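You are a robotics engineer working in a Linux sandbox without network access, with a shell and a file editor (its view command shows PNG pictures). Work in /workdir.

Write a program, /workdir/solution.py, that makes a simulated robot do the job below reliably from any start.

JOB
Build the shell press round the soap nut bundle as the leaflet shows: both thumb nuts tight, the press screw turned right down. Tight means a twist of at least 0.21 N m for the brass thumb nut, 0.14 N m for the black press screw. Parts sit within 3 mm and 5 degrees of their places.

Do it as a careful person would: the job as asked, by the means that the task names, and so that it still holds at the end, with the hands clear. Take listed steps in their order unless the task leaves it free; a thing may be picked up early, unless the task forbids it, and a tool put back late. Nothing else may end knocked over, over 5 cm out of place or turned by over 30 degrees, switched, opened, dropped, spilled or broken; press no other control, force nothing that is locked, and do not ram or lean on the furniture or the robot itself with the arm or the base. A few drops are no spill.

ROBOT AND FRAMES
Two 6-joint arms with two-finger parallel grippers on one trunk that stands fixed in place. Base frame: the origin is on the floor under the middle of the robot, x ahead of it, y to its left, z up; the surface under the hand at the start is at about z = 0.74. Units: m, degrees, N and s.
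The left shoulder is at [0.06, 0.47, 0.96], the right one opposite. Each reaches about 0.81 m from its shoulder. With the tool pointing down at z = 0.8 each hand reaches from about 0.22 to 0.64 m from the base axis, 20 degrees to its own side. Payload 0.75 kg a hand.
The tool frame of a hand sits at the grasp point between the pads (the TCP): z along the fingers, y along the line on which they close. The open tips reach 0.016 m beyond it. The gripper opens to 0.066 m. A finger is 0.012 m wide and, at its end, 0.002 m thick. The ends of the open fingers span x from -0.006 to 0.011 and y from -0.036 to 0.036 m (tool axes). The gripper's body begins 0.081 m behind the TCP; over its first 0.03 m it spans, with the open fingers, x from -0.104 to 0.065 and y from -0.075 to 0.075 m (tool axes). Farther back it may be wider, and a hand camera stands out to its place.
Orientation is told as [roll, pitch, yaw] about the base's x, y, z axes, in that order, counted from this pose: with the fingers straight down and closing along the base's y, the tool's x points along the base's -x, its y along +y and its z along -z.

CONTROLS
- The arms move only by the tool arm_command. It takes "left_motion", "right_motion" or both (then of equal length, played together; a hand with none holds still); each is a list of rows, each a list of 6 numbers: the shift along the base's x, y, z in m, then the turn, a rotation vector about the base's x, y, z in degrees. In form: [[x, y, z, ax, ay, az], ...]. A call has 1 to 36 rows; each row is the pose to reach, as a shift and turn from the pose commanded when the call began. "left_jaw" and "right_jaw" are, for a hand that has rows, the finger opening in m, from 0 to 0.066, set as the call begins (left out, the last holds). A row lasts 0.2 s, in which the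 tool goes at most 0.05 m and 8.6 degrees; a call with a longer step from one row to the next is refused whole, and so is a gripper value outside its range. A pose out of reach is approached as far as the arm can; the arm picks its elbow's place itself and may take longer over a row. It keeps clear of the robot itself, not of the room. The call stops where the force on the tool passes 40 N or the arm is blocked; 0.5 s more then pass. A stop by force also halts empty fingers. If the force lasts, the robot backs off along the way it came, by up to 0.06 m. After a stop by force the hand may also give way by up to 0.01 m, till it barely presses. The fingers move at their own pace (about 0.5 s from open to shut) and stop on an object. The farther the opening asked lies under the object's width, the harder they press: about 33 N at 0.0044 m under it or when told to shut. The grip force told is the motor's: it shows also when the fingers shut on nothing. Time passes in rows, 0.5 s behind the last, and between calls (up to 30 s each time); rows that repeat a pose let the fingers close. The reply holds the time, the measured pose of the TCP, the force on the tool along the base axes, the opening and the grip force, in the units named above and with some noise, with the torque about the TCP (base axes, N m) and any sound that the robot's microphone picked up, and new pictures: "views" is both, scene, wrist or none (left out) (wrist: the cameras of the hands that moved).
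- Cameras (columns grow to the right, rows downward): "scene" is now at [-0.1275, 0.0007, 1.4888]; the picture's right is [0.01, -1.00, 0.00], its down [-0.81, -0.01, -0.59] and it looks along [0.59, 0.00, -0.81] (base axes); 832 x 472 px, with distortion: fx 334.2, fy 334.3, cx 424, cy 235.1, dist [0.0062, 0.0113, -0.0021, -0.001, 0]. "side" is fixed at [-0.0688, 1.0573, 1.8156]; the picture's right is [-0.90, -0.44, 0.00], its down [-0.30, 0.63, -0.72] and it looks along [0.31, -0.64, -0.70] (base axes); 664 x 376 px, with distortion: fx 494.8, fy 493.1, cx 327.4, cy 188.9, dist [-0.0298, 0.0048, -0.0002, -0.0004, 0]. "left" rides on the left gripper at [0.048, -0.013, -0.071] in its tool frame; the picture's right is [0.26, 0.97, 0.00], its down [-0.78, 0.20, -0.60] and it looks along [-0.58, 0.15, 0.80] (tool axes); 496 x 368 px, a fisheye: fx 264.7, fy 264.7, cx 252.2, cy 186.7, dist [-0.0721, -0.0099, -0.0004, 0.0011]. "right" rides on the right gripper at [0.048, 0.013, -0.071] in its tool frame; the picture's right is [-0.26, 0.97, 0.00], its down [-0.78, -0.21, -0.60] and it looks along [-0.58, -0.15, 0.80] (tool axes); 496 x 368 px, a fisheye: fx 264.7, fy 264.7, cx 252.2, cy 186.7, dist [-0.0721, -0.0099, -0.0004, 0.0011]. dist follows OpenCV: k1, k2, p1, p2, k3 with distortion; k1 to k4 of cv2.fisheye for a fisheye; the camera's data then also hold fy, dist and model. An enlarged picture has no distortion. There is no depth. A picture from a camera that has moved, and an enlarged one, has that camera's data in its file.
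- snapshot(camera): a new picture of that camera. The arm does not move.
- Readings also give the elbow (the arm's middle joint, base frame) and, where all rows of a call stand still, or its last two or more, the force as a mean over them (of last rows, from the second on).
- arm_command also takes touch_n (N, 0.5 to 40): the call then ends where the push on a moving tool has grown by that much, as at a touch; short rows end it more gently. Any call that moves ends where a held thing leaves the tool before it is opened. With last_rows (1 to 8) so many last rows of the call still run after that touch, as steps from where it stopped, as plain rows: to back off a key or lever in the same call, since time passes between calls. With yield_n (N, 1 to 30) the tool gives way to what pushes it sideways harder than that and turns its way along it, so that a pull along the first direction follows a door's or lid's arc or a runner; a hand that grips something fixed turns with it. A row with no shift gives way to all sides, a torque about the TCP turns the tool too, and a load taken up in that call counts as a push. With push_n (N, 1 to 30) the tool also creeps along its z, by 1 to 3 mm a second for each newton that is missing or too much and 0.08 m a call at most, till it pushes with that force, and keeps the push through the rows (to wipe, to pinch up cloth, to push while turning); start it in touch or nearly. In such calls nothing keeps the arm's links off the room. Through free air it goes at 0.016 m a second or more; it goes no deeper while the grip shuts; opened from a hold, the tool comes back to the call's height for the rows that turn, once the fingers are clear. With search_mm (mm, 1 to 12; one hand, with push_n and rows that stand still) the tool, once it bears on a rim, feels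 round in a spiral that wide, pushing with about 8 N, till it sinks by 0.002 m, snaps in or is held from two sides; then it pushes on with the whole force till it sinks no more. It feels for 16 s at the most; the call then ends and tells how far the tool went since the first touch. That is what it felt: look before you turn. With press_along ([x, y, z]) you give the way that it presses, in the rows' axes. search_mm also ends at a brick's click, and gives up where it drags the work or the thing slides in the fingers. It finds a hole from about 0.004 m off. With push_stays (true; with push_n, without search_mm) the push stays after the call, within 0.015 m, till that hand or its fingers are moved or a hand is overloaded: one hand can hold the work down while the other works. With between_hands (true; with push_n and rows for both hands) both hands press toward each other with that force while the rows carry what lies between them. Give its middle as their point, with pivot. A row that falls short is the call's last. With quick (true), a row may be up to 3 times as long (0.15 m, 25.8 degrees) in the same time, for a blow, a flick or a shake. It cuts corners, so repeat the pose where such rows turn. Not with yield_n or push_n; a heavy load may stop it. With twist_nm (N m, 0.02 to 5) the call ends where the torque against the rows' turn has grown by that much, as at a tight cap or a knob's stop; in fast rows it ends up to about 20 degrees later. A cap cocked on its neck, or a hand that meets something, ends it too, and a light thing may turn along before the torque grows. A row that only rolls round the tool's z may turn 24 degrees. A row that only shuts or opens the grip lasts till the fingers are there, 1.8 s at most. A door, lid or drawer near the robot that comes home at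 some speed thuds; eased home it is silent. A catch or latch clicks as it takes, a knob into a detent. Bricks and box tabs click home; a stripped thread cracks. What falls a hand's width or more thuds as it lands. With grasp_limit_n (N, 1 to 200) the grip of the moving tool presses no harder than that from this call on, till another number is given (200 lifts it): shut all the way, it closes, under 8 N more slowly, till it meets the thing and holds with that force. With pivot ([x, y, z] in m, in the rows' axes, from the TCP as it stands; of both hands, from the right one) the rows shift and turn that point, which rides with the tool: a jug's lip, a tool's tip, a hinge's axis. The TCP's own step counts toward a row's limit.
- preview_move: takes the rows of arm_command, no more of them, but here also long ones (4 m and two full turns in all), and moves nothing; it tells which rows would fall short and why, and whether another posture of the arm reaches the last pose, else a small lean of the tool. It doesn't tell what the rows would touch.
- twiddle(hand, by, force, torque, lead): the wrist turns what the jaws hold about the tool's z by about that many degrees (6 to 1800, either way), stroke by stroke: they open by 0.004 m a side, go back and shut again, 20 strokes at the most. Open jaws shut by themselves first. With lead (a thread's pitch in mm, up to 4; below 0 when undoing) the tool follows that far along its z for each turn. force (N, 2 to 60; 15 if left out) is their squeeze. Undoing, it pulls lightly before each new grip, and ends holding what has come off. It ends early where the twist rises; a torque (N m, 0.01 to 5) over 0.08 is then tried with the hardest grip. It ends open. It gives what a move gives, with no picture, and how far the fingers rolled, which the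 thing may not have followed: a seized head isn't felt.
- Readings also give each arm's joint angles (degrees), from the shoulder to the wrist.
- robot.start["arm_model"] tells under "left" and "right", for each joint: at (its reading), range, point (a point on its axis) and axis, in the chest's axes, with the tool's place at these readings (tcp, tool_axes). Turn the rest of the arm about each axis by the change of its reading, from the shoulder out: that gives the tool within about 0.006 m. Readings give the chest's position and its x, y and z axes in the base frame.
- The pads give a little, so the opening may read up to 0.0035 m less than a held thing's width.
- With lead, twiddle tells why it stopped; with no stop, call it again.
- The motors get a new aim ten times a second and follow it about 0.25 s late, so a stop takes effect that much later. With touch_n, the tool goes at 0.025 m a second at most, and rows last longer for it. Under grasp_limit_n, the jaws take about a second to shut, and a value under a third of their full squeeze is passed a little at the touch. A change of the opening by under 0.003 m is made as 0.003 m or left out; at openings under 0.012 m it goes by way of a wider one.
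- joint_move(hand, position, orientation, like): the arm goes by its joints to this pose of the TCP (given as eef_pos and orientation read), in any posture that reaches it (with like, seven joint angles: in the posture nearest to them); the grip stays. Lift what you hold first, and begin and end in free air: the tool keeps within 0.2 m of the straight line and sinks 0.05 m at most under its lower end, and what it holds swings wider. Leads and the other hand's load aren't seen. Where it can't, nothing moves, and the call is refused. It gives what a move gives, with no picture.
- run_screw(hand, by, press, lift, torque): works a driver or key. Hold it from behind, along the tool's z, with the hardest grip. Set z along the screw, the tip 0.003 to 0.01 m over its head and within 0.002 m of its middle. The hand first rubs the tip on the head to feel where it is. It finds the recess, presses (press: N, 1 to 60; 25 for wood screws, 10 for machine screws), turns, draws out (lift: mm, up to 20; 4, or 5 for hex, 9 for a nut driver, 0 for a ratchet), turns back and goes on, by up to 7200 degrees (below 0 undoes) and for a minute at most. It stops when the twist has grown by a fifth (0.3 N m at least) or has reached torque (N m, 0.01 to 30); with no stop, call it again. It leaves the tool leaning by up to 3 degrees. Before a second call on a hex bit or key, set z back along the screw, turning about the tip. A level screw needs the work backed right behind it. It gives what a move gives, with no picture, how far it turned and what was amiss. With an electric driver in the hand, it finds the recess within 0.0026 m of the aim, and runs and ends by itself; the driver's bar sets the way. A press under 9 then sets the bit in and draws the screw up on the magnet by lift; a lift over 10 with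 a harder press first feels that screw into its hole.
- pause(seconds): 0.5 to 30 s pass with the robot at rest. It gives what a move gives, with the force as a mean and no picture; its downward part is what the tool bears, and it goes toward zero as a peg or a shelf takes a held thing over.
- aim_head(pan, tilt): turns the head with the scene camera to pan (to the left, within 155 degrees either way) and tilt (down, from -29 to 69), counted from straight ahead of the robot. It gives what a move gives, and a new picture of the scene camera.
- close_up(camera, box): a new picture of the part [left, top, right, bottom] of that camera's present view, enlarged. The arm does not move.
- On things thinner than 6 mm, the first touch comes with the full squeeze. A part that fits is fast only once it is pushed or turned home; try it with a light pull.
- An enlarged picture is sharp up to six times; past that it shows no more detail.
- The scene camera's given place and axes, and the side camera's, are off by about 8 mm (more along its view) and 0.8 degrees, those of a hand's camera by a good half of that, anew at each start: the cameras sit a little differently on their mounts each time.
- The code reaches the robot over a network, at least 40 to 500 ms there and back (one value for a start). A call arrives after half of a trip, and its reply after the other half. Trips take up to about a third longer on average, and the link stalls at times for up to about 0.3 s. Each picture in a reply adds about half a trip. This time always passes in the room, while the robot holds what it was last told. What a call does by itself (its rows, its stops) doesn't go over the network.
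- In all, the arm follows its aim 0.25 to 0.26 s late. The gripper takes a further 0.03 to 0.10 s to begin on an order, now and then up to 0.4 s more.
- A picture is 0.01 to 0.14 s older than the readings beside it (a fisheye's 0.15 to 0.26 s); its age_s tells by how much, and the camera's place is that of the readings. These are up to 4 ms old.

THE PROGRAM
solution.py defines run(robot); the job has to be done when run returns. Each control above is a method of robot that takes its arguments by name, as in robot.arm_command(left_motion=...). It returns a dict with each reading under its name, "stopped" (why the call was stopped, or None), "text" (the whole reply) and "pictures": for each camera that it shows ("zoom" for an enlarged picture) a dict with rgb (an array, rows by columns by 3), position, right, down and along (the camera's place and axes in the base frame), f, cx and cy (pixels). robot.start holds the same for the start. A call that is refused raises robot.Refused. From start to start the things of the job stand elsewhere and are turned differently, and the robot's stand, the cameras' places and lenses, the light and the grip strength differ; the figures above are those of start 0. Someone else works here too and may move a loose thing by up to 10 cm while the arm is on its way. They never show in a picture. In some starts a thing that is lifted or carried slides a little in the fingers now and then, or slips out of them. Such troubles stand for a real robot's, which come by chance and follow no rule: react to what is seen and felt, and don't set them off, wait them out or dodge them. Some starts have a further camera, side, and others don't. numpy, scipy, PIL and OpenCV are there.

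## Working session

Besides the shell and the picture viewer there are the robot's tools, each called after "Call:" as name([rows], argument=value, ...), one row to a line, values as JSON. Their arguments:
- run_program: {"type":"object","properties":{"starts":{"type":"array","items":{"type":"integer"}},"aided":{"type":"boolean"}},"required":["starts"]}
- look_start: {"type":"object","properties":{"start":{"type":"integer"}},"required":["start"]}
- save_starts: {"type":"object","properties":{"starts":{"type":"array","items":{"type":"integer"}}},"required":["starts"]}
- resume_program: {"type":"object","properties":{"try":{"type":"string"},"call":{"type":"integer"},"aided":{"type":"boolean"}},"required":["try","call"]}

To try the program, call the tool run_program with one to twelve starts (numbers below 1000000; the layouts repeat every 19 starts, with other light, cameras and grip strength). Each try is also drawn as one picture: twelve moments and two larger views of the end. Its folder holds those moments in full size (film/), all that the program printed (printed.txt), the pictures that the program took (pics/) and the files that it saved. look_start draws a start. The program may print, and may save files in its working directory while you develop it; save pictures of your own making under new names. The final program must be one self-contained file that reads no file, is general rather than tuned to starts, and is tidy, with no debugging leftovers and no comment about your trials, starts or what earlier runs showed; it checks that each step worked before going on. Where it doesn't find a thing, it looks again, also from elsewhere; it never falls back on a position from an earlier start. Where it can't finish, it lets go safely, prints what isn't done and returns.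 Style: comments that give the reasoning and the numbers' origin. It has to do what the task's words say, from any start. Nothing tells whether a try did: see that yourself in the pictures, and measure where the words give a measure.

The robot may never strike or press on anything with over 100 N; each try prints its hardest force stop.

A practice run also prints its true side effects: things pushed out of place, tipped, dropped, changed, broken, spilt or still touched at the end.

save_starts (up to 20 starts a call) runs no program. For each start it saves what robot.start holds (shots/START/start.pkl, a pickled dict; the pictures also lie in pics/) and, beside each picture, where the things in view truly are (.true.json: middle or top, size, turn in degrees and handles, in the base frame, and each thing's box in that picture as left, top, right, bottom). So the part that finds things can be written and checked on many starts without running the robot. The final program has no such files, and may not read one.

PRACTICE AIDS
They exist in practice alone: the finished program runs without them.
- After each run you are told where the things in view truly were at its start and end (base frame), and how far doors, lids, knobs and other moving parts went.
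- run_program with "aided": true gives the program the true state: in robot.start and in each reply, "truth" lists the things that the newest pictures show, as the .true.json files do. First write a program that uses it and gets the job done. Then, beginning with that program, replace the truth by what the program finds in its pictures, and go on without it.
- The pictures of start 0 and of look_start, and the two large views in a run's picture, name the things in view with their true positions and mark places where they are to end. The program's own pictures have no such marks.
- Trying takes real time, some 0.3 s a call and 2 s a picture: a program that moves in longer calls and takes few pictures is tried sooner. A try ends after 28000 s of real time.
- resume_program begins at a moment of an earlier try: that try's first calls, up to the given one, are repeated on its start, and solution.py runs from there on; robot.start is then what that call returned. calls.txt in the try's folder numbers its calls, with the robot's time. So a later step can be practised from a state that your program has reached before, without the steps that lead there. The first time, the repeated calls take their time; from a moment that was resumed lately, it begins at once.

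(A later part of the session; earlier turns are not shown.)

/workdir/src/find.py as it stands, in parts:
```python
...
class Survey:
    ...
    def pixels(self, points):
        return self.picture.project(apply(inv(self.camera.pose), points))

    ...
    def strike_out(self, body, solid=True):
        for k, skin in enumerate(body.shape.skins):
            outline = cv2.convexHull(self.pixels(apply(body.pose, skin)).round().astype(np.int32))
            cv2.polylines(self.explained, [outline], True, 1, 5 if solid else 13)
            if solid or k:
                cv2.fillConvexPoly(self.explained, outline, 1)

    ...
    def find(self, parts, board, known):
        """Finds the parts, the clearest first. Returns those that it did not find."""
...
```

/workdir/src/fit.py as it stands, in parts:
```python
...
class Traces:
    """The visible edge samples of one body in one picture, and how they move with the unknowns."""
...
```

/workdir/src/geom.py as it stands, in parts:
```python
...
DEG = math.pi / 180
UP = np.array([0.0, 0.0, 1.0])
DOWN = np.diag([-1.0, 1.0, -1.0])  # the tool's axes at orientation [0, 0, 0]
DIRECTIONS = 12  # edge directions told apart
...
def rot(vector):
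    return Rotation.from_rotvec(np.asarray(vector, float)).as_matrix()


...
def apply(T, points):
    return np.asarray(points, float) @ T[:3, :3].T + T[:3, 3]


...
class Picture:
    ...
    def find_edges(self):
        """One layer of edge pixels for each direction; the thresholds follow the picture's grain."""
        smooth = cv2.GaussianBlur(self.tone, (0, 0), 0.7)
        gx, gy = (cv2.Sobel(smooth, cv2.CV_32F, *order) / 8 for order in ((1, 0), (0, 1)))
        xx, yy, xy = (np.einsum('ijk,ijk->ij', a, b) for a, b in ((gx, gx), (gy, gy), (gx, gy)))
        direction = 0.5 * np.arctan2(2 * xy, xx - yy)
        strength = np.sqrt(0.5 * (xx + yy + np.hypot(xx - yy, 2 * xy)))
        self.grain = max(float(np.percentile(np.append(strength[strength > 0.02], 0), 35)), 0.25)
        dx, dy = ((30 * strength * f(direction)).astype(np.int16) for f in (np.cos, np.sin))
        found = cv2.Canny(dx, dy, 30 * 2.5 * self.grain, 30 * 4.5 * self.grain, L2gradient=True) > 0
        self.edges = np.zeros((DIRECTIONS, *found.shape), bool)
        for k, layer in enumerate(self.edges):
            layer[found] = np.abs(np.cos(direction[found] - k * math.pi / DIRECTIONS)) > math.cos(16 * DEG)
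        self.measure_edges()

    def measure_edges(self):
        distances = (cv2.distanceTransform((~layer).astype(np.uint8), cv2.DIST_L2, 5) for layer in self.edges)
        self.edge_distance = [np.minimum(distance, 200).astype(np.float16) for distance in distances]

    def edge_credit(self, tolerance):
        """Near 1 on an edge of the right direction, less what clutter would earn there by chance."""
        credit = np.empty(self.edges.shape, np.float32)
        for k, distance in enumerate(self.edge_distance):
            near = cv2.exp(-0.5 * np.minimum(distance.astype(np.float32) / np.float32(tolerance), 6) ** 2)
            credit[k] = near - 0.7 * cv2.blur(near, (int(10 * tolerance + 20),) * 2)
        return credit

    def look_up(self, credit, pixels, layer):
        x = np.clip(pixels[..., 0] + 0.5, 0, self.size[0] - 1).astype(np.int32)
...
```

```bash
cd /workdir && cat src/fit.py src/find.py
```

```text
# ----------------------------------------------------------------------------
# Fitting shapes to pictures
# ----------------------------------------------------------------------------

class Body:
    """Something with a pose, counted from the body that carries it, if any."""

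    def __init__(self, name, shape=None, place=None, parent=None):
        self.name, self.shape, self.parent = name, shape, parent
        self.local = np.eye(4) if place is None else place

    @property
    def pose(self):
        return self.local if self.parent is None else self.parent.pose @ self.local

    @pose.setter
    def pose(self, T):
        self.local = T if self.parent is None else inv(self.parent.pose) @ T

    @property
    def position(self):
        return self.pose[:3, 3]

    @property
    def axis(self):
        return self.pose[:3, 2]

    @property
    def middle(self):
        return apply(self.pose, self.shape.middle)

    def hang_on(self, parent):
        T = self.pose
        self.parent = parent
        self.pose = T

    def rides_on(self, other):
        return self is other or (self.parent is not None and self.parent.rides_on(other))


def gap(a, b, enough=0.03):
    """The clearance between two bodies; beyond enough it is only a lower bound."""
    A, B = a.pose, b.pose
    apart = np.linalg.norm(apply(A, a.shape.middle) - apply(B, b.shape.middle)) - a.shape.radius - b.shape.radius
    if apart > enough:
        return apart
    between = inv(B) @ A
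    return min(b.shape.distance(apply(between, a.shape.skin)), a.shape.distance(apply(inv(between), b.shape.skin)))


def freedom(shift=0.0, turn=0.0, axes=np.eye(3), about=None):
    """Columns of one-sigma changes of a pose: shift in mm and turn in degrees along the axes.

    about is the offset from the body's origin of the point that it would turn about.
    """
    shifts = axes * np.broadcast_to(shift, 3) * MM
    turns = axes * np.broadcast_to(turn, 3) * DEG
    lever = np.zeros((3, 3)) if about is None else np.cross(about, turns.T).T
    columns = np.block([[shifts, lever], [np.zeros((3, 3)), turns]])
    return columns[:, np.abs(columns).sum(axis=0) > 0]


class Traces:
    """The visible edge samples of one body in one picture, and how they move with the unknowns."""

    def __init__(self, picture, camera, body, scenery, free, spacing):
        self.picture, self.body = picture, body
        T, C = body.pose, camera.pose
        eye = C[:3, 3]
        points, tangents, facing = body.shape.outline(apply(inv(T), eye))
        index = np.flatnonzero(facing)
        world = apply(T, points[index])
        shown = picture.shows(apply(inv(C), world))
        index, world = index[shown], world[shown]
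        for other in scenery:
            if len(index) and may_hide(other, world, eye):
                # Look from just in front of the edge, so that what it rests on does not hide it.
                back, front = inv(other.pose), world + 2.5 * MM * unit(eye - world)
                grow = -0.25 * MM if other is body else 0.5 * MM
                seen = ~other.shape.hides(apply(back, front), apply(back, eye), grow)
                index, world = index[seen], world[seen]
        inside = apply(inv(C), world)
        pixels = picture.project(inside)
        slopes = np.stack([(picture.project(inside + d * 1e-5) - pixels) / 1e-5 for d in C[:3, :3]], axis=2)
        along = np.einsum('nij,nj->ni', slopes, tangents[index] @ T[:3, :3].T)
        # Thin the samples out to about one in so many pixels of edge.
        keep = np.diff(np.floor(np.cumsum(np.minimum(np.linalg.norm(along, axis=1) * Shape.STEP * MM / spacing, 1))),
                       prepend=0) > 0
        self.index, self.world, self.pixels, slopes = index[keep], world[keep], pixels[keep], slopes[keep]
        self.normals = unit(along[keep] @ [[0, 1], [-1, 0]])
        self.scale = picture.focal[0] / np.linalg.norm(inside[keep], axis=1)  # pixels a metre
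        self.layer = np.round(np.arctan2(*self.normals.T[::-1]) * DIRECTIONS / math.pi).astype(int) % DIRECTIONS
        blocks = [np.zeros((len(slopes), 2, 0))]
        for mover, basis in free.items():
            sign = int(body.rides_on(mover)) - int(camera.rides_on(mover))
            turning = np.cross((self.world - mover.position)[:, None], slopes)
            blocks.append(sign * np.concatenate([slopes, turning], axis=2) @ basis)
        self.motion = np.concatenate(blocks, axis=2)
        self.across = np.einsum('ni,nik->nk', self.normals, self.motion)


def may_hide(body, points, eye):
    aside = np.linalg.norm(np.cross(unit(points - eye), body.middle - eye), axis=1)
    return aside.min() < body.shape.radius + 2 * MM


class Fit:
    """Moves the free bodies so that the targets' edges lie on edges in the pictures.

    views are (picture, camera) pairs, and free tells how far each body may be off (see freedom).
    The unknowns count in those sigmas, so their prior is a unit Gaussian.
    """

    def __init__(self, views, targets, free, scenery):
        self.views, self.targets, self.free, self.scenery = views, targets, free, scenery
        self.count = sum(basis.shape[1] for basis in free.values())
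        self.state = np.zeros(self.count)
        self.covariance = np.eye(self.count)
        self.random = np.random.default_rng(0)
        self.start = {body: body.local for body in free}
        self.start_world = {body: body.pose for body in free}

    def set(self, state):
        self.state, first = state, 0
        for body, basis in self.free.items():
            change = basis @ state[first:first + basis.shape[1]]
            first += basis.shape[1]
            T = self.start_world[body]
            body.local = self.start[body] @ inv(T) @ nudged(T, change)

    def undo(self):
        self.set(np.zeros(self.count))

    def traces(self, spacing):
        found = [Traces(picture, camera, body, self.scenery, self.free, spacing)
                 for picture, camera in self.views for body in self.targets]
        return [t for t in found if len(t.index) > 2]

    def search(self, samples=2500):
        """Finds the right basin by trying many poses against blurred edges, the best ones ever finer."""
        for rounds in ((1.0, 0.4), (0.15,)):
            traces = self.traces(8)
            if not traces:
                break
            sway = np.median(np.concatenate([np.linalg.norm(t.motion, axis=(1, 2)) for t in traces]))
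            pool = self.state[None]
            for width in rounds:
                tolerance = max(1.3, 0.17 * sway * width)
                credits = {picture: picture.edge_credit(tolerance) for picture in {t.picture for t in traces}}
                for shrink in (1.0, 0.4):
                    noise = self.random.standard_normal((samples, self.count)) * width * shrink
                    pool = np.vstack([pool, pool[np.arange(samples) % len(pool)] + noise])
                    score = -0.5 * (pool ** 2).sum(axis=1)
                    change = (pool - self.state).astype(np.float32)
                    for t in traces:
                        moved = (change @ t.motion.reshape(-1, self.count).T.astype(np.float32))
                        pixels = t.pixels.astype(np.float32) + moved.reshape(len(pool), -1, 2)
                        score += t.picture.look_up(credits[t.picture], pixels, t.layer).sum(axis=1)
                    pool = pool[np.argsort(-score)[:25]]
            self.set(pool[0])
        self.covariance = np.eye(self.count) * 0.2 ** 2
        return self

    def refine(self, rounds=3):
        """Least squares on the edges found across the predicted ones, from many starts at first."""
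        for number in range(rounds):
            traces = self.traces(4)
            if not traces:
                break
            offsets, weights = [], []
            for t in traces:
                sway = np.sqrt(np.einsum('nk,kl,nl->n', t.across, self.covariance, t.across))
                found = t.picture.edges_across(t.pixels, t.normals, int(np.clip(2.5 * sway.max() + 3, 4, 24)))
                offsets.append(found[0])
                weights.append(found[1])
            offsets, weights = np.vstack(offsets), np.vstack(weights)
            J = np.vstack([t.across for t in traces])
            # An edge is good to half a pixel, and the shapes to about 0.15 mm.
            floor = np.hypot(0.5, 0.15 * MM * np.concatenate([t.scale for t in traces]))
            sway = np.sqrt(np.einsum('nk,kl,nl->n', J, self.covariance, J))
            starts = self.random.multivariate_normal(np.zeros(self.count), self.covariance, 1 if number else 24)
            starts[0] = 0
            for blur in (0.5, 0.35, 0.25, 0.17, 0.1, 0.05, 0, 0, 0):
                width = np.hypot(floor, blur * sway)
                misses = offsets - (starts @ J.T)[..., None]
                shares = weights * np.exp(-0.5 * np.minimum((misses / width[:, None]) ** 2, 60))
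                total = shares.sum(axis=2) + 0.08
                # Neighbouring samples err alike, so about six of them count as one.
                pull = (shares * misses).sum(axis=2) / total / (6 * width ** 2)
                stiffness = (1 - 0.08 / total) / (6 * width ** 2)
                information = (J.T * stiffness[:, None]) @ J + np.eye(self.count)
                gradient = pull @ J - self.state - starts
                starts = starts + np.linalg.solve(information, gradient[..., None])[..., 0]
            best = np.argmax(np.log(total).sum(axis=1) / 6 - 0.5 * ((self.state + starts) ** 2).sum(axis=1))
            self.set(self.state + starts[best])
            self.posterior = np.linalg.inv(information[best])
            self.covariance = 4 * self.posterior
        return self

    def support(self, body=None):
        """The share of the visible edge samples that lie on an edge, and how many there are."""
        hits = [np.zeros(0)]
        for t in self.traces(4):
            if body is None or t.body is body:
                offsets, weights = t.picture.edges_across(t.pixels, t.normals, 5)
                near = np.abs(offsets) < np.hypot(0.9, 0.3 * MM * t.scale)[:, None]
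                hits.append(np.minimum((weights * near).max(axis=1) / 0.4, 1))
        hits = np.concatenate(hits)
        return (float(hits.mean()) if len(hits) else 0.0), len(hits)


# ----------------------------------------------------------------------------
# Finding things in the head camera's picture of the whole table
# ----------------------------------------------------------------------------

def mosaic(tiles):
    """Joins overlapping close-ups of one view; they are exposed differently, so they are blended."""
    f = tiles[0]['f']
    spans = [(np.array([[0, 0], t['rgb'].shape[1::-1]]) - (t['cx'], t['cy'])) * f / t['f'] for t in tiles]
    low, high = np.min(spans, axis=(0, 1)), np.max(spans, axis=(0, 1))
    size = tuple(int(n) for n in high - low)
    total = np.zeros((size[1], size[0], 4), np.float32)
    for tile in tiles:
        k = f / tile['f']
        rows, columns = (np.minimum(np.arange(n) + 1, n - np.arange(n)).clip(0, 60) for n in tile['rgb'].shape[:2])
        weight = np.outer(rows, columns).astype(np.float32)[..., None]
        onto = np.c_[k * np.eye(2), -low - 0.5 - k * (np.array([tile['cx'], tile['cy']]) - 0.5)]
        total += cv2.warpAffine(np.dstack([tile['rgb'] * weight, weight]), onto, size, flags=cv2.INTER_CUBIC)
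    rgb = (total[..., :3] / np.maximum(total[..., 3:], 0.01)).clip(0, 255)
    return Picture({**tiles[0], 'rgb': rgb, 'cx': -low[0], 'cy': -low[1]})


def grid(low, high, step):
    xs, ys = (np.arange(a, b + step / 2, step) for a, b in zip(low, high))
    return np.stack(np.meshgrid(xs, ys), axis=-1).reshape(-1, 2)


def inside_board(board, places):
    """How far the places are inside the board's edge; below zero off the board."""
    flat = (np.asarray(places)[..., :2] - board.position[:2]) @ board.pose[:2, :2]
    return (BOARD_HALF - np.abs(flat)).min(axis=-1)


def surface(board, places):
    return np.where(inside_board(board, places) > 0, BOARD_TOP, TABLE)


def stood(board, shape, axes, places):
    """Where the shape's origin is when it lies with these axes and its middle over the places."""
    depth = ((shape.skin - shape.middle) @ axes.T)[:, 2].min()
    return np.concatenate([places, (surface(board, places) - depth)[..., None]], axis=-1) - axes @ shape.middle


def support_of(views, body, scenery):
    return Fit(views, [body], {}, scenery).support()


def fit_part(views, part, scenery, board, shift=4.0, tilt=10.0, turn=10.0):
    """Fits a loose part, which may lie tilted. Returns its support: the share of its edges that show."""
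    def freedoms(along, up, tilt, turn):
        spin = 0 if part.shape.round else turn
        return np.c_[freedom((along, along, up)),
                     freedom(0, (tilt, tilt, spin), part.pose[:3, :3], part.middle - part.position)]

    Fit(views, [part], {part: freedoms(shift, 2, tilt, turn)}, scenery).search(1500).refine()
    loose, support = part.pose, support_of(views, part, scenery)[0]
    if angle_between(part.axis, UP) < 12 * DEG:
        # Flat on the board or table is the likelier pose, if it explains the edges about as well.
        axes = swing(part.axis, UP) @ loose[:3, :3]
        origin = stood(board, part.shape, axes, part.middle[:2])
        part.pose = pose(origin, axes)
        Fit(views, [part], {part: freedoms(2, 1, 0, 2)}, scenery).refine()
        flat = support_of(views, part, scenery)[0]
        if flat > support - 0.04:
            return flat
        part.pose = loose
    return support


class Survey:
    """One picture of the work area, in which things are looked for by their outlines.

    What has been found is struck out, so that the rest is sought among the edges left over.
    """

    AREA = (0.20, -0.52), (0.72, 0.52)  # from the robot's base plate to the leaflet, and within reach

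    def __init__(self, picture):
        self.picture = picture
        self.camera = Body('scene', place=picture.told)
        self.explained = np.zeros(picture.edges.shape[1:], np.uint8)
        self.credits = {}

    def pixels(self, points):
        return self.picture.project(apply(inv(self.camera.pose), points))

    def view_of(self, body):
        half = (body.shape.radius + 25 * MM) * self.picture.focal[0] / np.linalg.norm(body.middle - self.camera.position)
        return [(self.picture.around(self.pixels(body.middle), half), self.camera)]

    def strike_out(self, body, solid=True):
        for k, skin in enumerate(body.shape.skins):
            outline = cv2.convexHull(self.pixels(apply(body.pose, skin)).round().astype(np.int32))
            cv2.polylines(self.explained, [outline], True, 1, 5 if solid else 13)
            if solid or k:
                cv2.fillConvexPoly(self.explained, outline, 1)

    def places(self, board, shape, step):
        """The places of the work area with enough unexplained edge round them to be this shape."""
        places = grid(*self.AREA, step)
        pixels = self.pixels(np.c_[places, surface(board, places) + shape.middle[2]])
        half = shape.radius * self.picture.focal[0] / np.linalg.norm(board.position - self.camera.position)
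        left_over = (self.picture.edges.any(axis=0) & (self.explained == 0)).astype(np.float32)
        length = cv2.boxFilter(left_over, -1, (int(2 * half),) * 2, normalize=False)
        behind_board = apply(inv(board.pose), np.c_[places, 0 * places[:, 0]])[:, 1] > BOARD_HALF[1] + 25 * MM
        return places[(self.picture.look_up(length[None], pixels, 0) > 2.5 * half) & ~behind_board]

    def scan(self, shape, poses, tolerance):
        """Scores the shape at many poses, given as (axes, origins) pairs; the best ones come first."""
        if tolerance not in self.credits:
            self.credits[tolerance] = self.picture.edge_credit(tolerance)
        credit, back = self.credits[tolerance], inv(self.camera.pose)
        focal, centre = self.picture.focal.astype(np.float32), self.picture.centre.astype(np.float32)
        found = []
        for axes, origins in poses:
            # The outline changes little over 15 cm, so one serves a whole block of places.
            blocks = np.floor(origins[:, :2] / 0.15) @ (1, 100)
            for block in np.unique(blocks):
                these = origins[blocks == block]
                trial = Body('trial', shape, pose(these.mean(axis=0), axes))
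                t = Traces(self.picture, self.camera, trial, [trial], {}, max(5, 150 * shape.radius))
                if len(t.index) < 12:
                    continue
                points = (apply(back, t.world).astype(np.float32)
                          + ((these - trial.position) @ back[:3, :3].T).astype(np.float32)[:, None])
                pixels = points[..., :2] / points[..., 2:] * focal + centre
                earned = self.picture.look_up(credit, pixels, t.layer)
                score = (earned * (1 - 0.8 * self.picture.look_up(self.explained[None], pixels, 0))).mean(axis=1)
                for _ in range(2):
                    best = np.argmax(score)
                    found.append((score[best], pose(these[best], axes)))
                    score[np.linalg.norm(these - these[best], axis=1) < 20 * MM] = -1
        return [T for score, T in sorted(found, key=lambda item: -item[0]) if score > 0.12]

    def find_board(self, board):
        """Finds the board, long side towards the robot; as it lies level, it also levels the camera."""
        places = grid((0.40, -0.30), (0.66, 0.30), 10 * MM)
        origins = np.c_[places, np.full(len(places), TABLE)]
        poses = [(rot(UP * turn * DEG), origins) for turn in range(-120, -59, 2)]
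        for T in self.scan(board.shape, poses, 9)[:3]:
            board.pose, self.camera.pose = T, self.picture.told
            free = {self.camera: freedom(8, 0.8), board: freedom((10, 10, 0), (0, 0, 2))}
            if Fit([(self.picture, self.camera)], [board], free, [board]).search(1200).refine(4).support()[0] > 0.45:
                self.strike_out(board, solid=False)
                return True
        return False

    def locate_camera(self, landmarks, scenery):
        Fit([(self.picture, self.camera)], landmarks, {self.camera: freedom(3, 0.3)}, scenery).refine(4)
        for body in landmarks:
            self.strike_out(body, solid=body.name != 'board')

    def candidates(self, part, board, scenery, toppled):
        """The best few fitted poses of a part, standing or in any attitude, with their support."""
        shape = part.shape
        turns = [rot(UP * a) for a in np.arange(0, shape.period, shape.period / shape.turns)]
        attitudes = turns
        if toppled:
            attitudes = [rot(UP * a) @ rot([tilt * DEG, 0, 0]) for tilt in range(25, 180, 22)
                         for a in np.arange(0, 2 * math.pi, 22 * DEG / math.sin(tilt * DEG))] + [DOWN]
        step = max(2.5 * MM, shape.radius / 20)
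        places = self.places(board, shape, step)
        poses = [(axes, stood(board, shape, axes, places)) for axes in attitudes]
        results, tried = [], []
        for T in self.scan(shape, poses, 2.5 if step < 3 * MM else 5):
            trial = Body(part.name, shape, T)
            if any(np.linalg.norm(trial.middle - middle) < 15 * MM and angle_between(trial.axis, axis) < 30 * DEG
                   for middle, axis in tried):
                continue
            tried.append((trial.middle, trial.axis))
            tilt = 0 if part.name == 'frame' else 10
            support = fit_part(self.view_of(trial), trial, scenery + [trial], board, 1.2 * step / MM, tilt, 5)
            results.append((support, trial.pose))
            if len(results) == (6 if toppled else 3):
                break
        return results

    def find(self, parts, board, known):
        """Finds the parts, the clearest first. Returns those that it did not find."""
        missing, known = list(parts), list(known)
        for toppled, enough in ((False, 0.72), (True, 0.5)):
            offers = []
            for part in missing:
                if not any(part.shape is other.shape for _, other, _ in offers):
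                    offers += [(support, part, T) for attitude in {False, toppled}
                               for support, T in self.candidates(part, board, known, attitude)]
            for support, like, T in sorted(offers, key=lambda offer: -offer[0]):
                part = next((part for part in missing if part.shape is like.shape), None)
                trial = Body('trial', like.shape, T)
                if part and support > enough and all(gap(trial, other) > -4 * MM for other in known if other is not board):
                    part.pose = T
                    missing.remove(part)
                    known.append(part)
                    self.strike_out(part)
        return missing
```

```bash
cd /workdir && cat devlib.py mont.py exp/base.py exp/e4.py src/kin.py tmp/t16.py tmp/t17.py; cat tmp/a.txt tmp/b.txt; ls runs
```

```text
import sys,pickle,json,glob,numpy as np,cv2
sys.path.insert(0,'/workdir')
from mont import mont
np.set_printoptions(precision=2,suppress=True,linewidth=170)
def loadpic(f):
    f=f.replace('.png','').replace('.json','')
    d=json.load(open(f+'.json')); d['rgb']=cv2.imread(f+'.png')[...,::-1].copy(); return d
def src(*names):
    g={}
    for n in names: exec(compile(open('/workdir/'+n).read(),n,'exec'),g)
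    return {k:v for k,v in g.items() if not k.startswith('__')}
SHORT={'red press frame':'frame','drip cup':'cup','black sieve plate':'sieve','press basket':'basket','brown soap nut bundle':'bundle','wooden ram':'ram','red press bridge':'bridge','brass thumb nut':'nut','black press screw':'screw','teal parts board':'board'}
def draw(pic,traces,k=1,crop=None):
    im=np.ascontiguousarray(pic.rgb[...,::-1])
    im=cv2.resize(im,None,fx=k,fy=k,interpolation=cv2.INTER_CUBIC)
    for t in traces:
        if t.picture is not pic: continue
        o,w=pic.edges_across(t.pixels,t.normals,5)
        near=np.abs(o)<np.hypot(0.9,0.3e-3*t.scale)[:,None]
        ok=(w*near).max(1)>0.2
        for p,g in zip(t.pixels,ok):
            cv2.circle(im,(int(((p[0]+.5)*k-.5)*16),int(((p[1]+.5)*k-.5)*16)),14,(0,255,0) if g else (255,0,255),-1,cv2.LINE_AA,4)
    if crop: im=im[crop[1]*k:crop[3]*k,crop[0]*k:crop[2]*k]
    return im
import sys,cv2,numpy as np,glob
def mont(ims,cols,out='/workdir/tmp/m.png',w=None,labels=None):
    ims=[cv2.imread(i) if isinstance(i,str) else i for i in ims]
    if w: ims=[cv2.resize(i,(w,int(i.shape[0]*w/i.shape[1])),interpolation=cv2.INTER_AREA if w<i.shape[1] else cv2.INTER_CUBIC) for i in ims]
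    H=max(i.shape[0] for i in ims); W=max(i.shape[1] for i in ims)
    rows=(len(ims)+cols-1)//cols
    M=np.zeros((rows*H,cols*W,3),np.uint8)
    for k,i in enumerate(ims):
        y,x=k//cols*H,k%cols*W
        M[y:y+i.shape[0],x:x+i.shape[1]]=i
        if labels: cv2.putText(M,str(labels[k]),(x+3,y+14),0,.5,(0,255,255),1)
    cv2.imwrite(out,M)
if __name__=='__main__':
    fs=sys.argv[3:]
    mont(fs,int(sys.argv[1]),w=int(sys.argv[2]) or None,labels=[f.split('/')[-1][:-4] for f in fs])
import numpy as np, pickle, time, os
from scipy.spatial.transform import Rotation as Rot
R0 = np.diag([-1., 1., -1.])
def rv(v): return Rot.from_rotvec(np.radians(v)).as_matrix()
def vr(R): return np.degrees(Rot.from_matrix(R).as_rotvec())
def rpy(o): return Rot.from_euler('xyz', o, degrees=True).as_matrix() @ R0
SH = {'left': np.array([.06,.47,.96]), 'right': np.array([.06,-.47,.96])}
def tool(az, lean=0., roll=0.):
    return rv([0,0,az]) @ rv([0,-lean,0]) @ rv([0,0,roll]) @ R0
def azim(h,p): 
    d=np.array(p)-SH[h]; return np.degrees(np.arctan2(d[1],d[0]))
class Dev:
    def __init__(s, robot):
        s.r=robot; s.last=robot.start; s.log=[]; s.n=0
    def call(s, name, tag='', **k):
        t=time.time()
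        r=getattr(s.r,name)(**k); s.n+=1
        if 'left_eef_pos' in r: s.last=r
        s.log.append(dict(n=s.n,name=name,tag=tag,args=k,reply=r,real=time.time()-t))
        return r
    def pose(s,h):
        return np.array(s.last[h+'_eef_pos']), rpy(s.last[h+'_orientation'])
    def step(s,h,d,w=(0,0,0),speed=1.,hold=0,tag='',**k):
        d=np.array(d,float); w=np.array(w,float)
        n=int(max(1,np.ceil(np.linalg.norm(d)/(.045*speed)),np.ceil(np.linalg.norm(w)/(8*speed))))
        rows=[list(np.r_[d,w]*(i+1)/n) for i in range(n)]
        rows+= [rows[-1]]*hold
        return s.call('arm_command',tag=tag,**{h+'_motion':[[float(x) for x in r] for r in rows]},**k)
    def go(s,h,p,R=None,it=1,**k):
        for i in range(it):
            p0,Rm=s.pose(h)
            r=s.step(h,np.array(p)-p0,vr(R@Rm.T) if R is not None else (0,0,0),**k)
        return r
    def show(s,h,msg=''):
        l=s.last
        print(s.n,msg,'t',l['t'],l[h+'_eef_pos'],l[h+'_orientation'],'F',l[h+'_ft_force'],'T',l[h+'_wrist_torque'],'o',l[h+'_opening'],l[h+'_grip_force'],'q',l[h+'_joint angles'],l['stopped'] or '')
    def save(s):
        pickle.dump(dict(start=s.r.start,log=s.log),open('log.pkl','wb'))
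def zoom_at(D,cam,pic,P,half,tag=''):
    d=np.array(P)-pic['position']; c=np.array([d@pic['right'],d@pic['down'],d@pic['along']])
    r=np.hypot(c[0],c[1]); a=np.arctan2(r,c[2])
    k=a*(1-0.0721*a*a) if pic.get('model')=='fisheye' else np.tan(a)
    u=pic['cx']+pic['f']*k*c[0]/r; v=pic['cy']+pic['f']*k*c[1]/r
    h=half*pic['f']/np.linalg.norm(d)
    H,W=pic['rgb'].shape[:2]
    box=[int(max(0,u-h)),int(max(0,v-h)),int(min(W,u+h)),int(min(H,v+h))]
    return D.call('close_up',camera=cam,box=box,tag=tag)
def run(robot):
    D=Dev(robot)
    D.go('right',[0.25,-0.5,1.05],tool(0)); D.go('left',[0.25,0.5,1.05],tool(0))
    sp=D.call('aim_head',pan=0,tilt=54)['pictures']['scene']
    D.call('pause',seconds=.5)
    f=sp['f']; cx,cy=sp['cx'],sp['cy']
    for u in (-.5,0,.5):
        for v in (-.13,.14):
            pass
    for u in (-.3,.3):
        for v in (-.14,.19):
            D.call('close_up',camera='scene',box=[int(cx+f*(u-.31)),int(cy+f*(v-.176)),int(cx+f*(u+.31)),int(cy+f*(v+.176))],tag='map')
    D.save()


# ----------------------------------------------------------------------------
# The arms
# ----------------------------------------------------------------------------

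DOWN = np.diag([-1.0, 1.0, -1.0])  # the tool's axes at orientation [0, 0, 0]


def tool_axes(azimuth, lean=0.0, roll=0.0):
    """Fingers leaning out of the vertical towards azimuth, then rolled about their own axis."""
    return rot(UP * azimuth) @ rot([0, -lean, 0]) @ rot(UP * roll) @ DOWN


class Linkage:
    """Shoulder yaw and pitch, elbow, and a three-axis wrist, sized from the robot's arm model."""

    def __init__(self, model, chest):
        points = np.array(model['point']) + chest
        self.shoulder, elbow, wrist = points[1], points[3], points[5]
        self.upper = np.linalg.norm(elbow - self.shoulder)
        self.fore = np.linalg.norm(wrist - elbow)
        self.hand = np.linalg.norm(np.array(model['tcp']) + chest - wrist)

    def wrist(self, T):
        return T[:3, 3] - self.hand * T[:3, 2]

    def stretch(self, T):
        """How far the wrist is from the shoulder, as a share of the straight arm."""
        return np.linalg.norm(self.wrist(T) - self.shoulder) / (self.upper + self.fore)

    def posture(self, T):
        """The elbow's place, and the six joint axes with a point on each."""
        wrist = self.wrist(T)
        span = wrist - self.shoulder
        length = min(np.linalg.norm(span), 0.998 * (self.upper + self.fore))
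        side = unit(np.cross(UP, span))
        rise = math.acos(np.clip((self.upper ** 2 + length ** 2 - self.fore ** 2) / (2 * self.upper * length), -1, 1))
        elbow = self.shoulder + self.upper * rot(-side * rise) @ unit(span)
        forearm = unit(wrist - elbow)
        pitch = unit(np.cross(forearm, T[:3, 2]) + 0.02 * side)
        if pitch @ side < 0:
            pitch = -pitch
        axes = np.array([UP, side, side, forearm, pitch, T[:3, 2]])
        return elbow, axes, np.array([self.shoulder, self.shoulder, elbow, wrist, wrist, wrist])

    def jacobian(self, T):
        _, axes, points = self.posture(T)
        return np.c_[np.cross(axes, T[:3, 3] - points), axes].T

    def joint_change(self, T, change):
        """The joint angles that make this small change of the tool; damped where the wrist is straight."""
        J = self.jacobian(T)
        weights = np.repeat([1.0, self.hand], 3)
        J = J * weights[:, None]
        return np.linalg.solve(J.T @ J + 0.004 ** 2 * np.eye(6), J.T @ (change * weights))

    def wrist_angles(self, T):
        """Forearm roll, wrist pitch and tool roll."""
        _, (_, side, _, forearm, pitch, along), _ = self.posture(T)

        def turn(a, b, axis):
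            return math.atan2(np.cross(a, b) @ axis, a @ b)
        return turn(side, pitch, forearm), turn(forearm, along, pitch), turn(pitch, T[:3, 1], along)
import sys,time; sys.path.insert(0,'/workdir')
from devlib import *
globals().update(src('src/geom.py','src/parts.py','src/fit.py','src/find.py'))
cv2.setNumThreads(1)
SH={n:globals()[n+'_shape']() for n in 'board frame cup sieve basket bundle ram bridge nut screw'.split()}
for s in map(int,sys.argv[1:]):
    t0=time.time()
    L=pickle.load(open(f'runs/007_start{s}/log.pkl','rb'))
    S=Survey(mosaic([l['reply']['pictures']['zoom'] for l in L['log'] if l['tag']=='map']))
    board=Body('board',SH['board']); ok=S.find_board(board); t1=time.time()
    frame=Body('frame',SH['frame']); m=S.find([frame],board,[board]); t2=time.time()
    parts=[Body(n,SH[n]) for n in 'cup sieve basket bundle ram bridge nut nut screw'.split()]
    m+=S.find(parts,board,[board,frame]); t3=time.time()
    T=[t for t in json.load(open(f'shots/{s}/pics/000_scene.true.json'))['things'] if t['name'] in SHORT]
    tb=[t for t in T if 'board' in t['name']]
    all_=[frame]+parts
    # gauge from round parts
    A=[];b=[]
    for p in all_:
        if p in m: continue
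        t=min((t for t in T if SHORT[t['name']]==p.name),key=lambda t:np.linalg.norm(t['centre']-p.middle),default=None)
        p.t=t
        if t and np.linalg.norm(t['centre']-p.middle)<.04:
            c=p.middle; A+=[[1,0,-c[1]],[0,1,c[0]]]; b+=list((t['centre']-c)[:2])
    x=np.linalg.lstsq(np.array(A),np.array(b),rcond=None)[0]
    out=[]
    for p in all_:
        if p in m: out.append(p.name+' MISSING'); continue
        if not p.t: continue
        c=p.middle; e=(c+[x[0]-c[1]*x[2],x[1]+c[0]*x[2],0]-p.t['centre'])/MM
        sup=support_of(S.view_of(p),p,all_+[board])[0]
        out.append(f"{p.name[:3]} {sup:.2f} e{np.linalg.norm(e):.0f}"+(f" t{angle_between(p.axis,UP)/DEG:.0f}/{p.t['tilt']}" if p.t['tilt'] or p.axis[2]<.9999 else ''))
    print(s,ok,f'{t1-t0:.1f} {t2-t1:.1f} {t3-t2:.1f}s',' | '.join(out),flush=True)
import sys,time; sys.path.insert(0,'/workdir')
from devlib import *
globals().update(src('src/geom.py','src/parts.py','src/fit.py','src/find.py'))
SH={n:globals()[n+'_shape']() for n in 'board frame cup sieve basket bundle ram bridge nut screw'.split()}
ims=[]
for s,n in ((7,'screw'),(10,'screw'),(5,'ram'),(5,'bridge')):
    L=pickle.load(open(f'runs/007_start{s}/log.pkl','rb'))
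    S=Survey(mosaic([l['reply']['pictures']['zoom'] for l in L['log'] if l['tag']=='map']))
    board=Body('board',SH['board']); ok=S.find_board(board)
    t=[t for t in json.load(open(f'shots/{s}/pics/000_scene.true.json'))['things'] if SHORT.get(t['name'])==n][0]
    p=Body(n,SH[n],pose(np.array(t['centre'])-[0,0,t['size'][2]/2]))
    pl=S.places(board,p.shape,.0025); print(len(pl),np.linalg.norm(pl-t['centre'][:2],axis=1).min(),t, S.picture.grain)
    for sup,T in S.candidates(p,board,[board],False): print('   ',round(sup,2),T[:3,3]/MM,angle_between(T[:3,2],UP)/DEG)
    u=S.pixels(p.middle).astype(int)
    im=S.picture.rgb[...,::-1].astype(np.uint8).copy(); im[S.picture.edges.any(0)]=(0,255,255); im[...,0][S.explained>0]=255
    ims.append(im[max(0,u[1]-110):u[1]+110,u[0]-110:u[0]+110])
mont(ims,4,w=400)
0 True 1.9 4.1 31.0s fra 0.85 e1 | cup 0.92 e1 | sie 0.86 e1 | bas 0.81 e1 | bun 0.81 e3 t33/35 | ram 0.88 e1 | bri 0.96 e6 t9/9 | nut 0.92 e1 | nut 0.92 e1 | scr 0.87 e1
src/geom.py:304: RuntimeWarning: overflow encountered in cast
  self.edge_distance = [cv2.distanceTransform((~layer).astype(np.uint8), cv2.DIST_L2, 5).astype(np.float16)
1 True 1.7 4.3 40.4s fra 0.82 e2 | cup 0.89 e1 | sie 0.87 e1 | bas 0.81 e1 | bun 0.95 e0 | ram 0.88 e1 | bri 0.95 e1 t28/26 | nut 0.96 e0 | nut 0.96 e0 | scr 0.66 e57 t92/0
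2 True 1.7 4.6 7.5s fra 0.86 e1 | cup 0.94 e1 | sie 0.90 e2 | bas 0.81 e2 | bun 0.93 e10 | ram 0.92 e2 | bri 0.91 e6 t10/10 | nut 0.98 e1 | nut 0.96 e0 | scr 0.97 e2
3 True 1.7 4.5 26.7s fra 0.84 e2 | cup 0.89 e1 | sie 0.84 e1 | bas 0.85 e1 | bun 0.93 e1 t2/0 | ram 0.89 e1 | bri 0.94 e1 | nut 0.97 e1 | nut 0.96 e0 | scr 0.51 e86 t141/0
4 True 1.6 4.2 6.8s fra 0.86 e1 | cup 0.90 e1 | sie 0.81 e1 | bas 0.82 e0 | bun 0.94 e0 t2/0 | ram 0.92 e1 | bri 0.97 e5 t21/23 | nut 0.95 e1 | nut 0.94 e1 | scr 0.89 e1
5 True 1.6 4.3 34.7s fra 0.85 e1 | cup 0.89 e1 | sie 0.85 e0 | bas 0.82 e1 | bun 0.89 e1 | ram MISSING | bridge MISSING | nut 0.95 e1 | nut 0.92 e0 | scr 0.88 e1
src/geom.py:304: RuntimeWarning: overflow encountered in cast
  self.edge_distance = [cv2.distanceTransform((~layer).astype(np.uint8), cv2.DIST_L2, 5).astype(np.float16)
6 True 1.9 4.5 29.7s fra 0.83 e2 | cup 0.90 e2 | sie 0.85 e12 t1/0 | bas 0.86 e2 | bun 0.94 e2 | ram 0.91 e6 t23/22 | bri 0.98 e9 t11/11 | nut 0.98 e1 | nut 0.95 e1 | scr 0.54 e780 t53/0
7 True 1.7 4.4 27.5s fra 0.83 e1 | cup 0.91 e1 | sie 0.86 e1 | bas 0.83 e1 | bun 0.90 e6 t20/20 | ram 0.87 e2 | bri 0.94 e10 t3/0 | nut 0.99 e2 | nut 0.97 e2 | screw MISSING
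8 True 1.6 4.2 28.6s fra 0.82 e0 | cup 0.89 e1 | sie 0.85 e2 | bas 0.85 e1 | bun 0.97 e1 | ram 0.82 e8 t15/16 | bri 0.93 e7 t15/14 | nut 0.98 e1 | nut 0.97 e1 | scr 0.91 e1
10 True 1.7 4.4 24.6s fra 0.84 e3 | cup 0.94 e1 | sie 0.83 e1 | bas 0.85 e1 | bun 0.93 e0 | ram 0.91 e1 | bri 0.96 e1 | nut 0.98 e0 | nut 0.97 e1 | screw MISSING
11 True 1.7 4.2 23.0s fra 0.83 e1 | cup 0.91 e1 | sie 0.84 e1 | bas 0.84 e1 | bun 0.89 e1 | ram 0.88 e0 | bri 0.94 e7 t17/16 | nut 0.96 e2 | nut 0.93 e1 | scr 0.94 e1
12 True 1.7 4.4 37.9s fra 0.84 e3 | cup 0.92 e0 | sie 0.86 e1 | bas 0.82 e3 t4/0 | bun 0.98 e1 | ram 0.95 e7 t24/22 | bri 0.96 e1 t6/5 | nut 0.99 e0 | nut 0.98 e1 | scr 0.76 e0
002_start0
003_start0
004_start9
005_start28
005_start47
005_start9
007_start0
007_start1
007_start10
007_start11
007_start12
007_start2
007_start3
007_start4
007_start5
007_start6
007_start7
007_start8
```

View /workdir/start0/pics/000_scene.png

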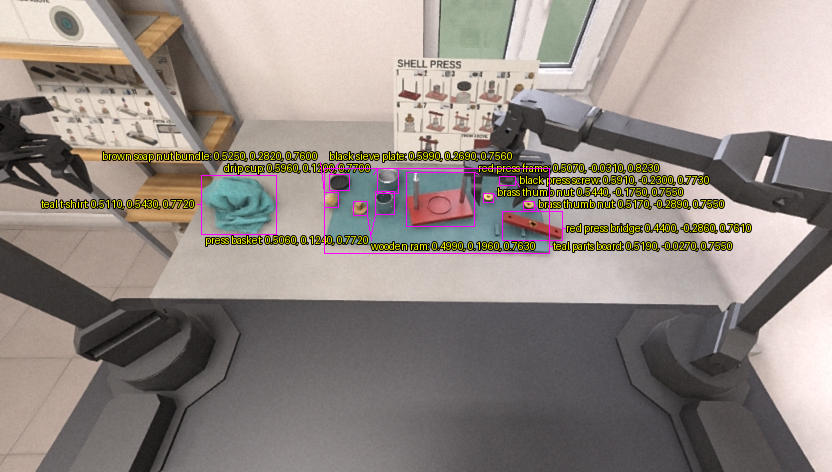

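```bash
cd /workdir && python3 - <<'E'
import re
g=open('src/geom.py').read()
g=g.replace("""        found = cv2.Canny(dx, dy, 30 * 2.5 * self.grain, 30 * 4.5 * self.grain, L2gradient=True) > 0
""","""        weak = max(3 * self.grain, 1.2)
        found = cv2.Canny(dx, dy, 30 * weak, 30 * 2 * weak, L2gradient=True) > 0
""")
g=g.replace("""            credit[k] = near - 0.7 * cv2.blur(near, (int(10 * tolerance + 20),) * 2)
        return credit
""","""            credit[k] = near - 0.7 * cv2.blur(near, (int(10 * tolerance + 20),) * 2)
        credit[:, [0, -1]] = credit[:, :, [0, -1]] = 0  # what falls outside the picture is looked up here
        return credit
""")
open('src/geom.py','w').write(g)
f=open('src/find.py').read()
old=f[f.index("    def strike_out"):f.index("    def places")]
new='''    def strike_out(self, body):
        for skin in body.shape.skins:
            outline = cv2.convexHull(self.pixels(apply(body.pose, skin)).round().astype(np.int32))
            cv2.fillConvexPoly(self.explained, outline, 1)
            cv2.polylines(self.explained, [outline], True, 1, 5)

    def strike_out_edges(self, body):
        """For the board: parts lie on it and across its rim, so only its own edges are taken away."""
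        t = Traces(self.picture, self.camera, body, [body], {}, 1)
        for k, layer in enumerate(self.picture.edges):
            band = np.zeros(layer.shape, np.uint8)
            for pixel in t.pixels[(t.layer - k + 1) % DIRECTIONS < 3].round().astype(int):
                cv2.circle(band, tuple(pixel.tolist()), 5, 1, -1)
            layer[band > 0] = False
        self.picture.measure_edges()
        self.credits = {}

'''
f=f.replace(old,new)
f=f.replace("self.strike_out(board, solid=False)","self.strike_out_edges(board)")
f=f.replace("""        for body in landmarks:
            self.strike_out(body, solid=body.name != 'board')
""","""        self.strike_out_edges(landmarks[0])
        for body in landmarks[1:]:
            self.strike_out(body)
""")
old=f[f.index("        turns = [rot(UP * a)"):f.index("        step = max(2.5")]
new='''        attitudes = [rot(UP * a) for a in np.arange(0, shape.period, shape.period / shape.turns)]
        if toppled and part.name == 'bridge':  # one end propped up, rolled over an edge, on its side or back
            tips = [(0, 13), (0, 25), (0, -13), (0, -25), (22, 0), (-22, 0), (90, 0), (-90, 0), (180, 0)]
            attitudes = [axes @ rot([roll * DEG, pitch * DEG, 0]) for axes in attitudes for roll, pitch in tips]
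        elif toppled:
            attitudes = [rot(UP * a) @ rot([tilt * DEG, 0, 0]) for tilt in range(22, 180, 21)
                         for a in np.arange(0, 2 * math.pi, 22 * DEG / math.sin(tilt * DEG))] + [DOWN]
'''
f=f.replace(old,new)
f=f.replace("((False, 0.72), (True, 0.5))","((False, 0.75), (True, 0.68))")
open('src/find.py','w').write(f)
E
export OMP_NUM_THREADS=1 OPENBLAS_NUM_THREADS=1
(python3 tmp/t16.py 0 1 2 3 4 5 > tmp/a.txt 2>&1 &) ; python3 tmp/t16.py 6 7 8 10 11 12 > tmp/b.txt 2>&1; sleep 15; cat tmp/a.txt tmp/b.txt
```

```text
0 True 2.1 4.1 12.7s fra 0.86 e1 | cup 0.92 e1 | sie 0.86 e1 | bas 0.81 e1 | bun 0.70 e1 t145/35 | ram 0.88 e1 | bri 0.96 e6 t9/9 | nut 0.92 e1 | nut 0.92 e2 | scr 0.86 e1
1 True 2.0 4.2 36.8s fra 0.82 e2 | cup 0.89 e1 | sie 0.87 e1 | bas 0.81 e1 | bun 0.95 e0 | ram 0.88 e1 | bri 0.96 e1 t28/26 | nut 0.96 e0 | nut 0.96 e0 | scr 0.93 e1
2 True 1.9 4.1 7.0s fra 0.86 e1 | cup 0.94 e1 | sie 0.90 e2 | bas 0.81 e2 | bun 0.93 e10 | ram 0.92 e2 | bri 0.91 e8 t11/10 | nut 0.98 e1 | nut 0.96 e0 | scr 0.96 e2
3 True 1.9 4.3 6.3s fra 0.83 e2 | cup 0.89 e1 | sie 0.84 e1 | bas 0.81 e0 | bun 0.93 e1 t2/0 | ram 0.89 e1 | bri 0.94 e1 | nut 0.97 e0 | nut 0.96 e0 | scr 0.89 e1
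4 True 1.8 4.1 6.0s fra 0.86 e1 | cup 0.90 e1 | sie 0.81 e1 | bas 0.82 e0 | bun 0.94 e0 t2/0 | ram 0.92 e1 | bri 0.97 e5 t21/23 | nut 0.95 e1 | nut 0.94 e1 | scr 0.88 e1
6 True 2.1 4.2 6.7s fra 0.83 e2 | cup 0.90 e2 | sie 0.85 e12 t1/0 | bas 0.86 e2 | bun 0.94 e2 | ram 0.91 e6 t23/22 | bri 0.98 e9 t11/11 | nut 0.98 e1 | nut 0.95 e1 | scr 0.90 e2
7 True 2.0 4.3 6.6s fra 0.81 e0 | cup 0.91 e1 | sie 0.85 e1 | bas 0.83 e1 | bun 0.90 e6 t20/20 | ram 0.87 e1 | bri 0.95 e10 t4/0 | nut 0.99 e1 | nut 0.97 e1 | scr 0.92 e2
8 True 1.9 4.1 6.5s fra 0.82 e0 | cup 0.89 e1 | sie 0.85 e2 | bas 0.85 e1 | bun 0.97 e1 | ram 0.83 e8 t15/16 | bri 0.93 e8 t15/14 | nut 0.98 e1 | nut 0.97 e1 | scr 0.91 e1
10 True 1.7 4.1 6.0s fra 0.84 e3 | cup 0.93 e1 | sie 0.82 e1 | bas 0.85 e1 | bun 0.94 e0 | ram 0.91 e1 | bri 0.96 e1 | nut 0.98 e0 | nut 0.97 e1 | scr 0.87 e1
11 True 1.8 4.2 6.2s fra 0.83 e1 | cup 0.91 e1 | sie 0.85 e1 | bas 0.84 e1 | bun 0.89 e1 | ram 0.88 e1 | bri 0.96 e8 t17/16 | nut 0.96 e2 | nut 0.93 e1 | scr 0.94 e1
12 True 1.9 4.5 20.5s fra 0.84 e3 | cup 0.92 e0 | sie 0.86 e1 | bas 0.82 e9 t173/0 | bun 0.98 e0 | ram 0.95 e8 t24/22 | bri 0.95 e8 t5/5 | nut 0.99 e1 | nut 0.98 e1 | scr 0.78 e1
```

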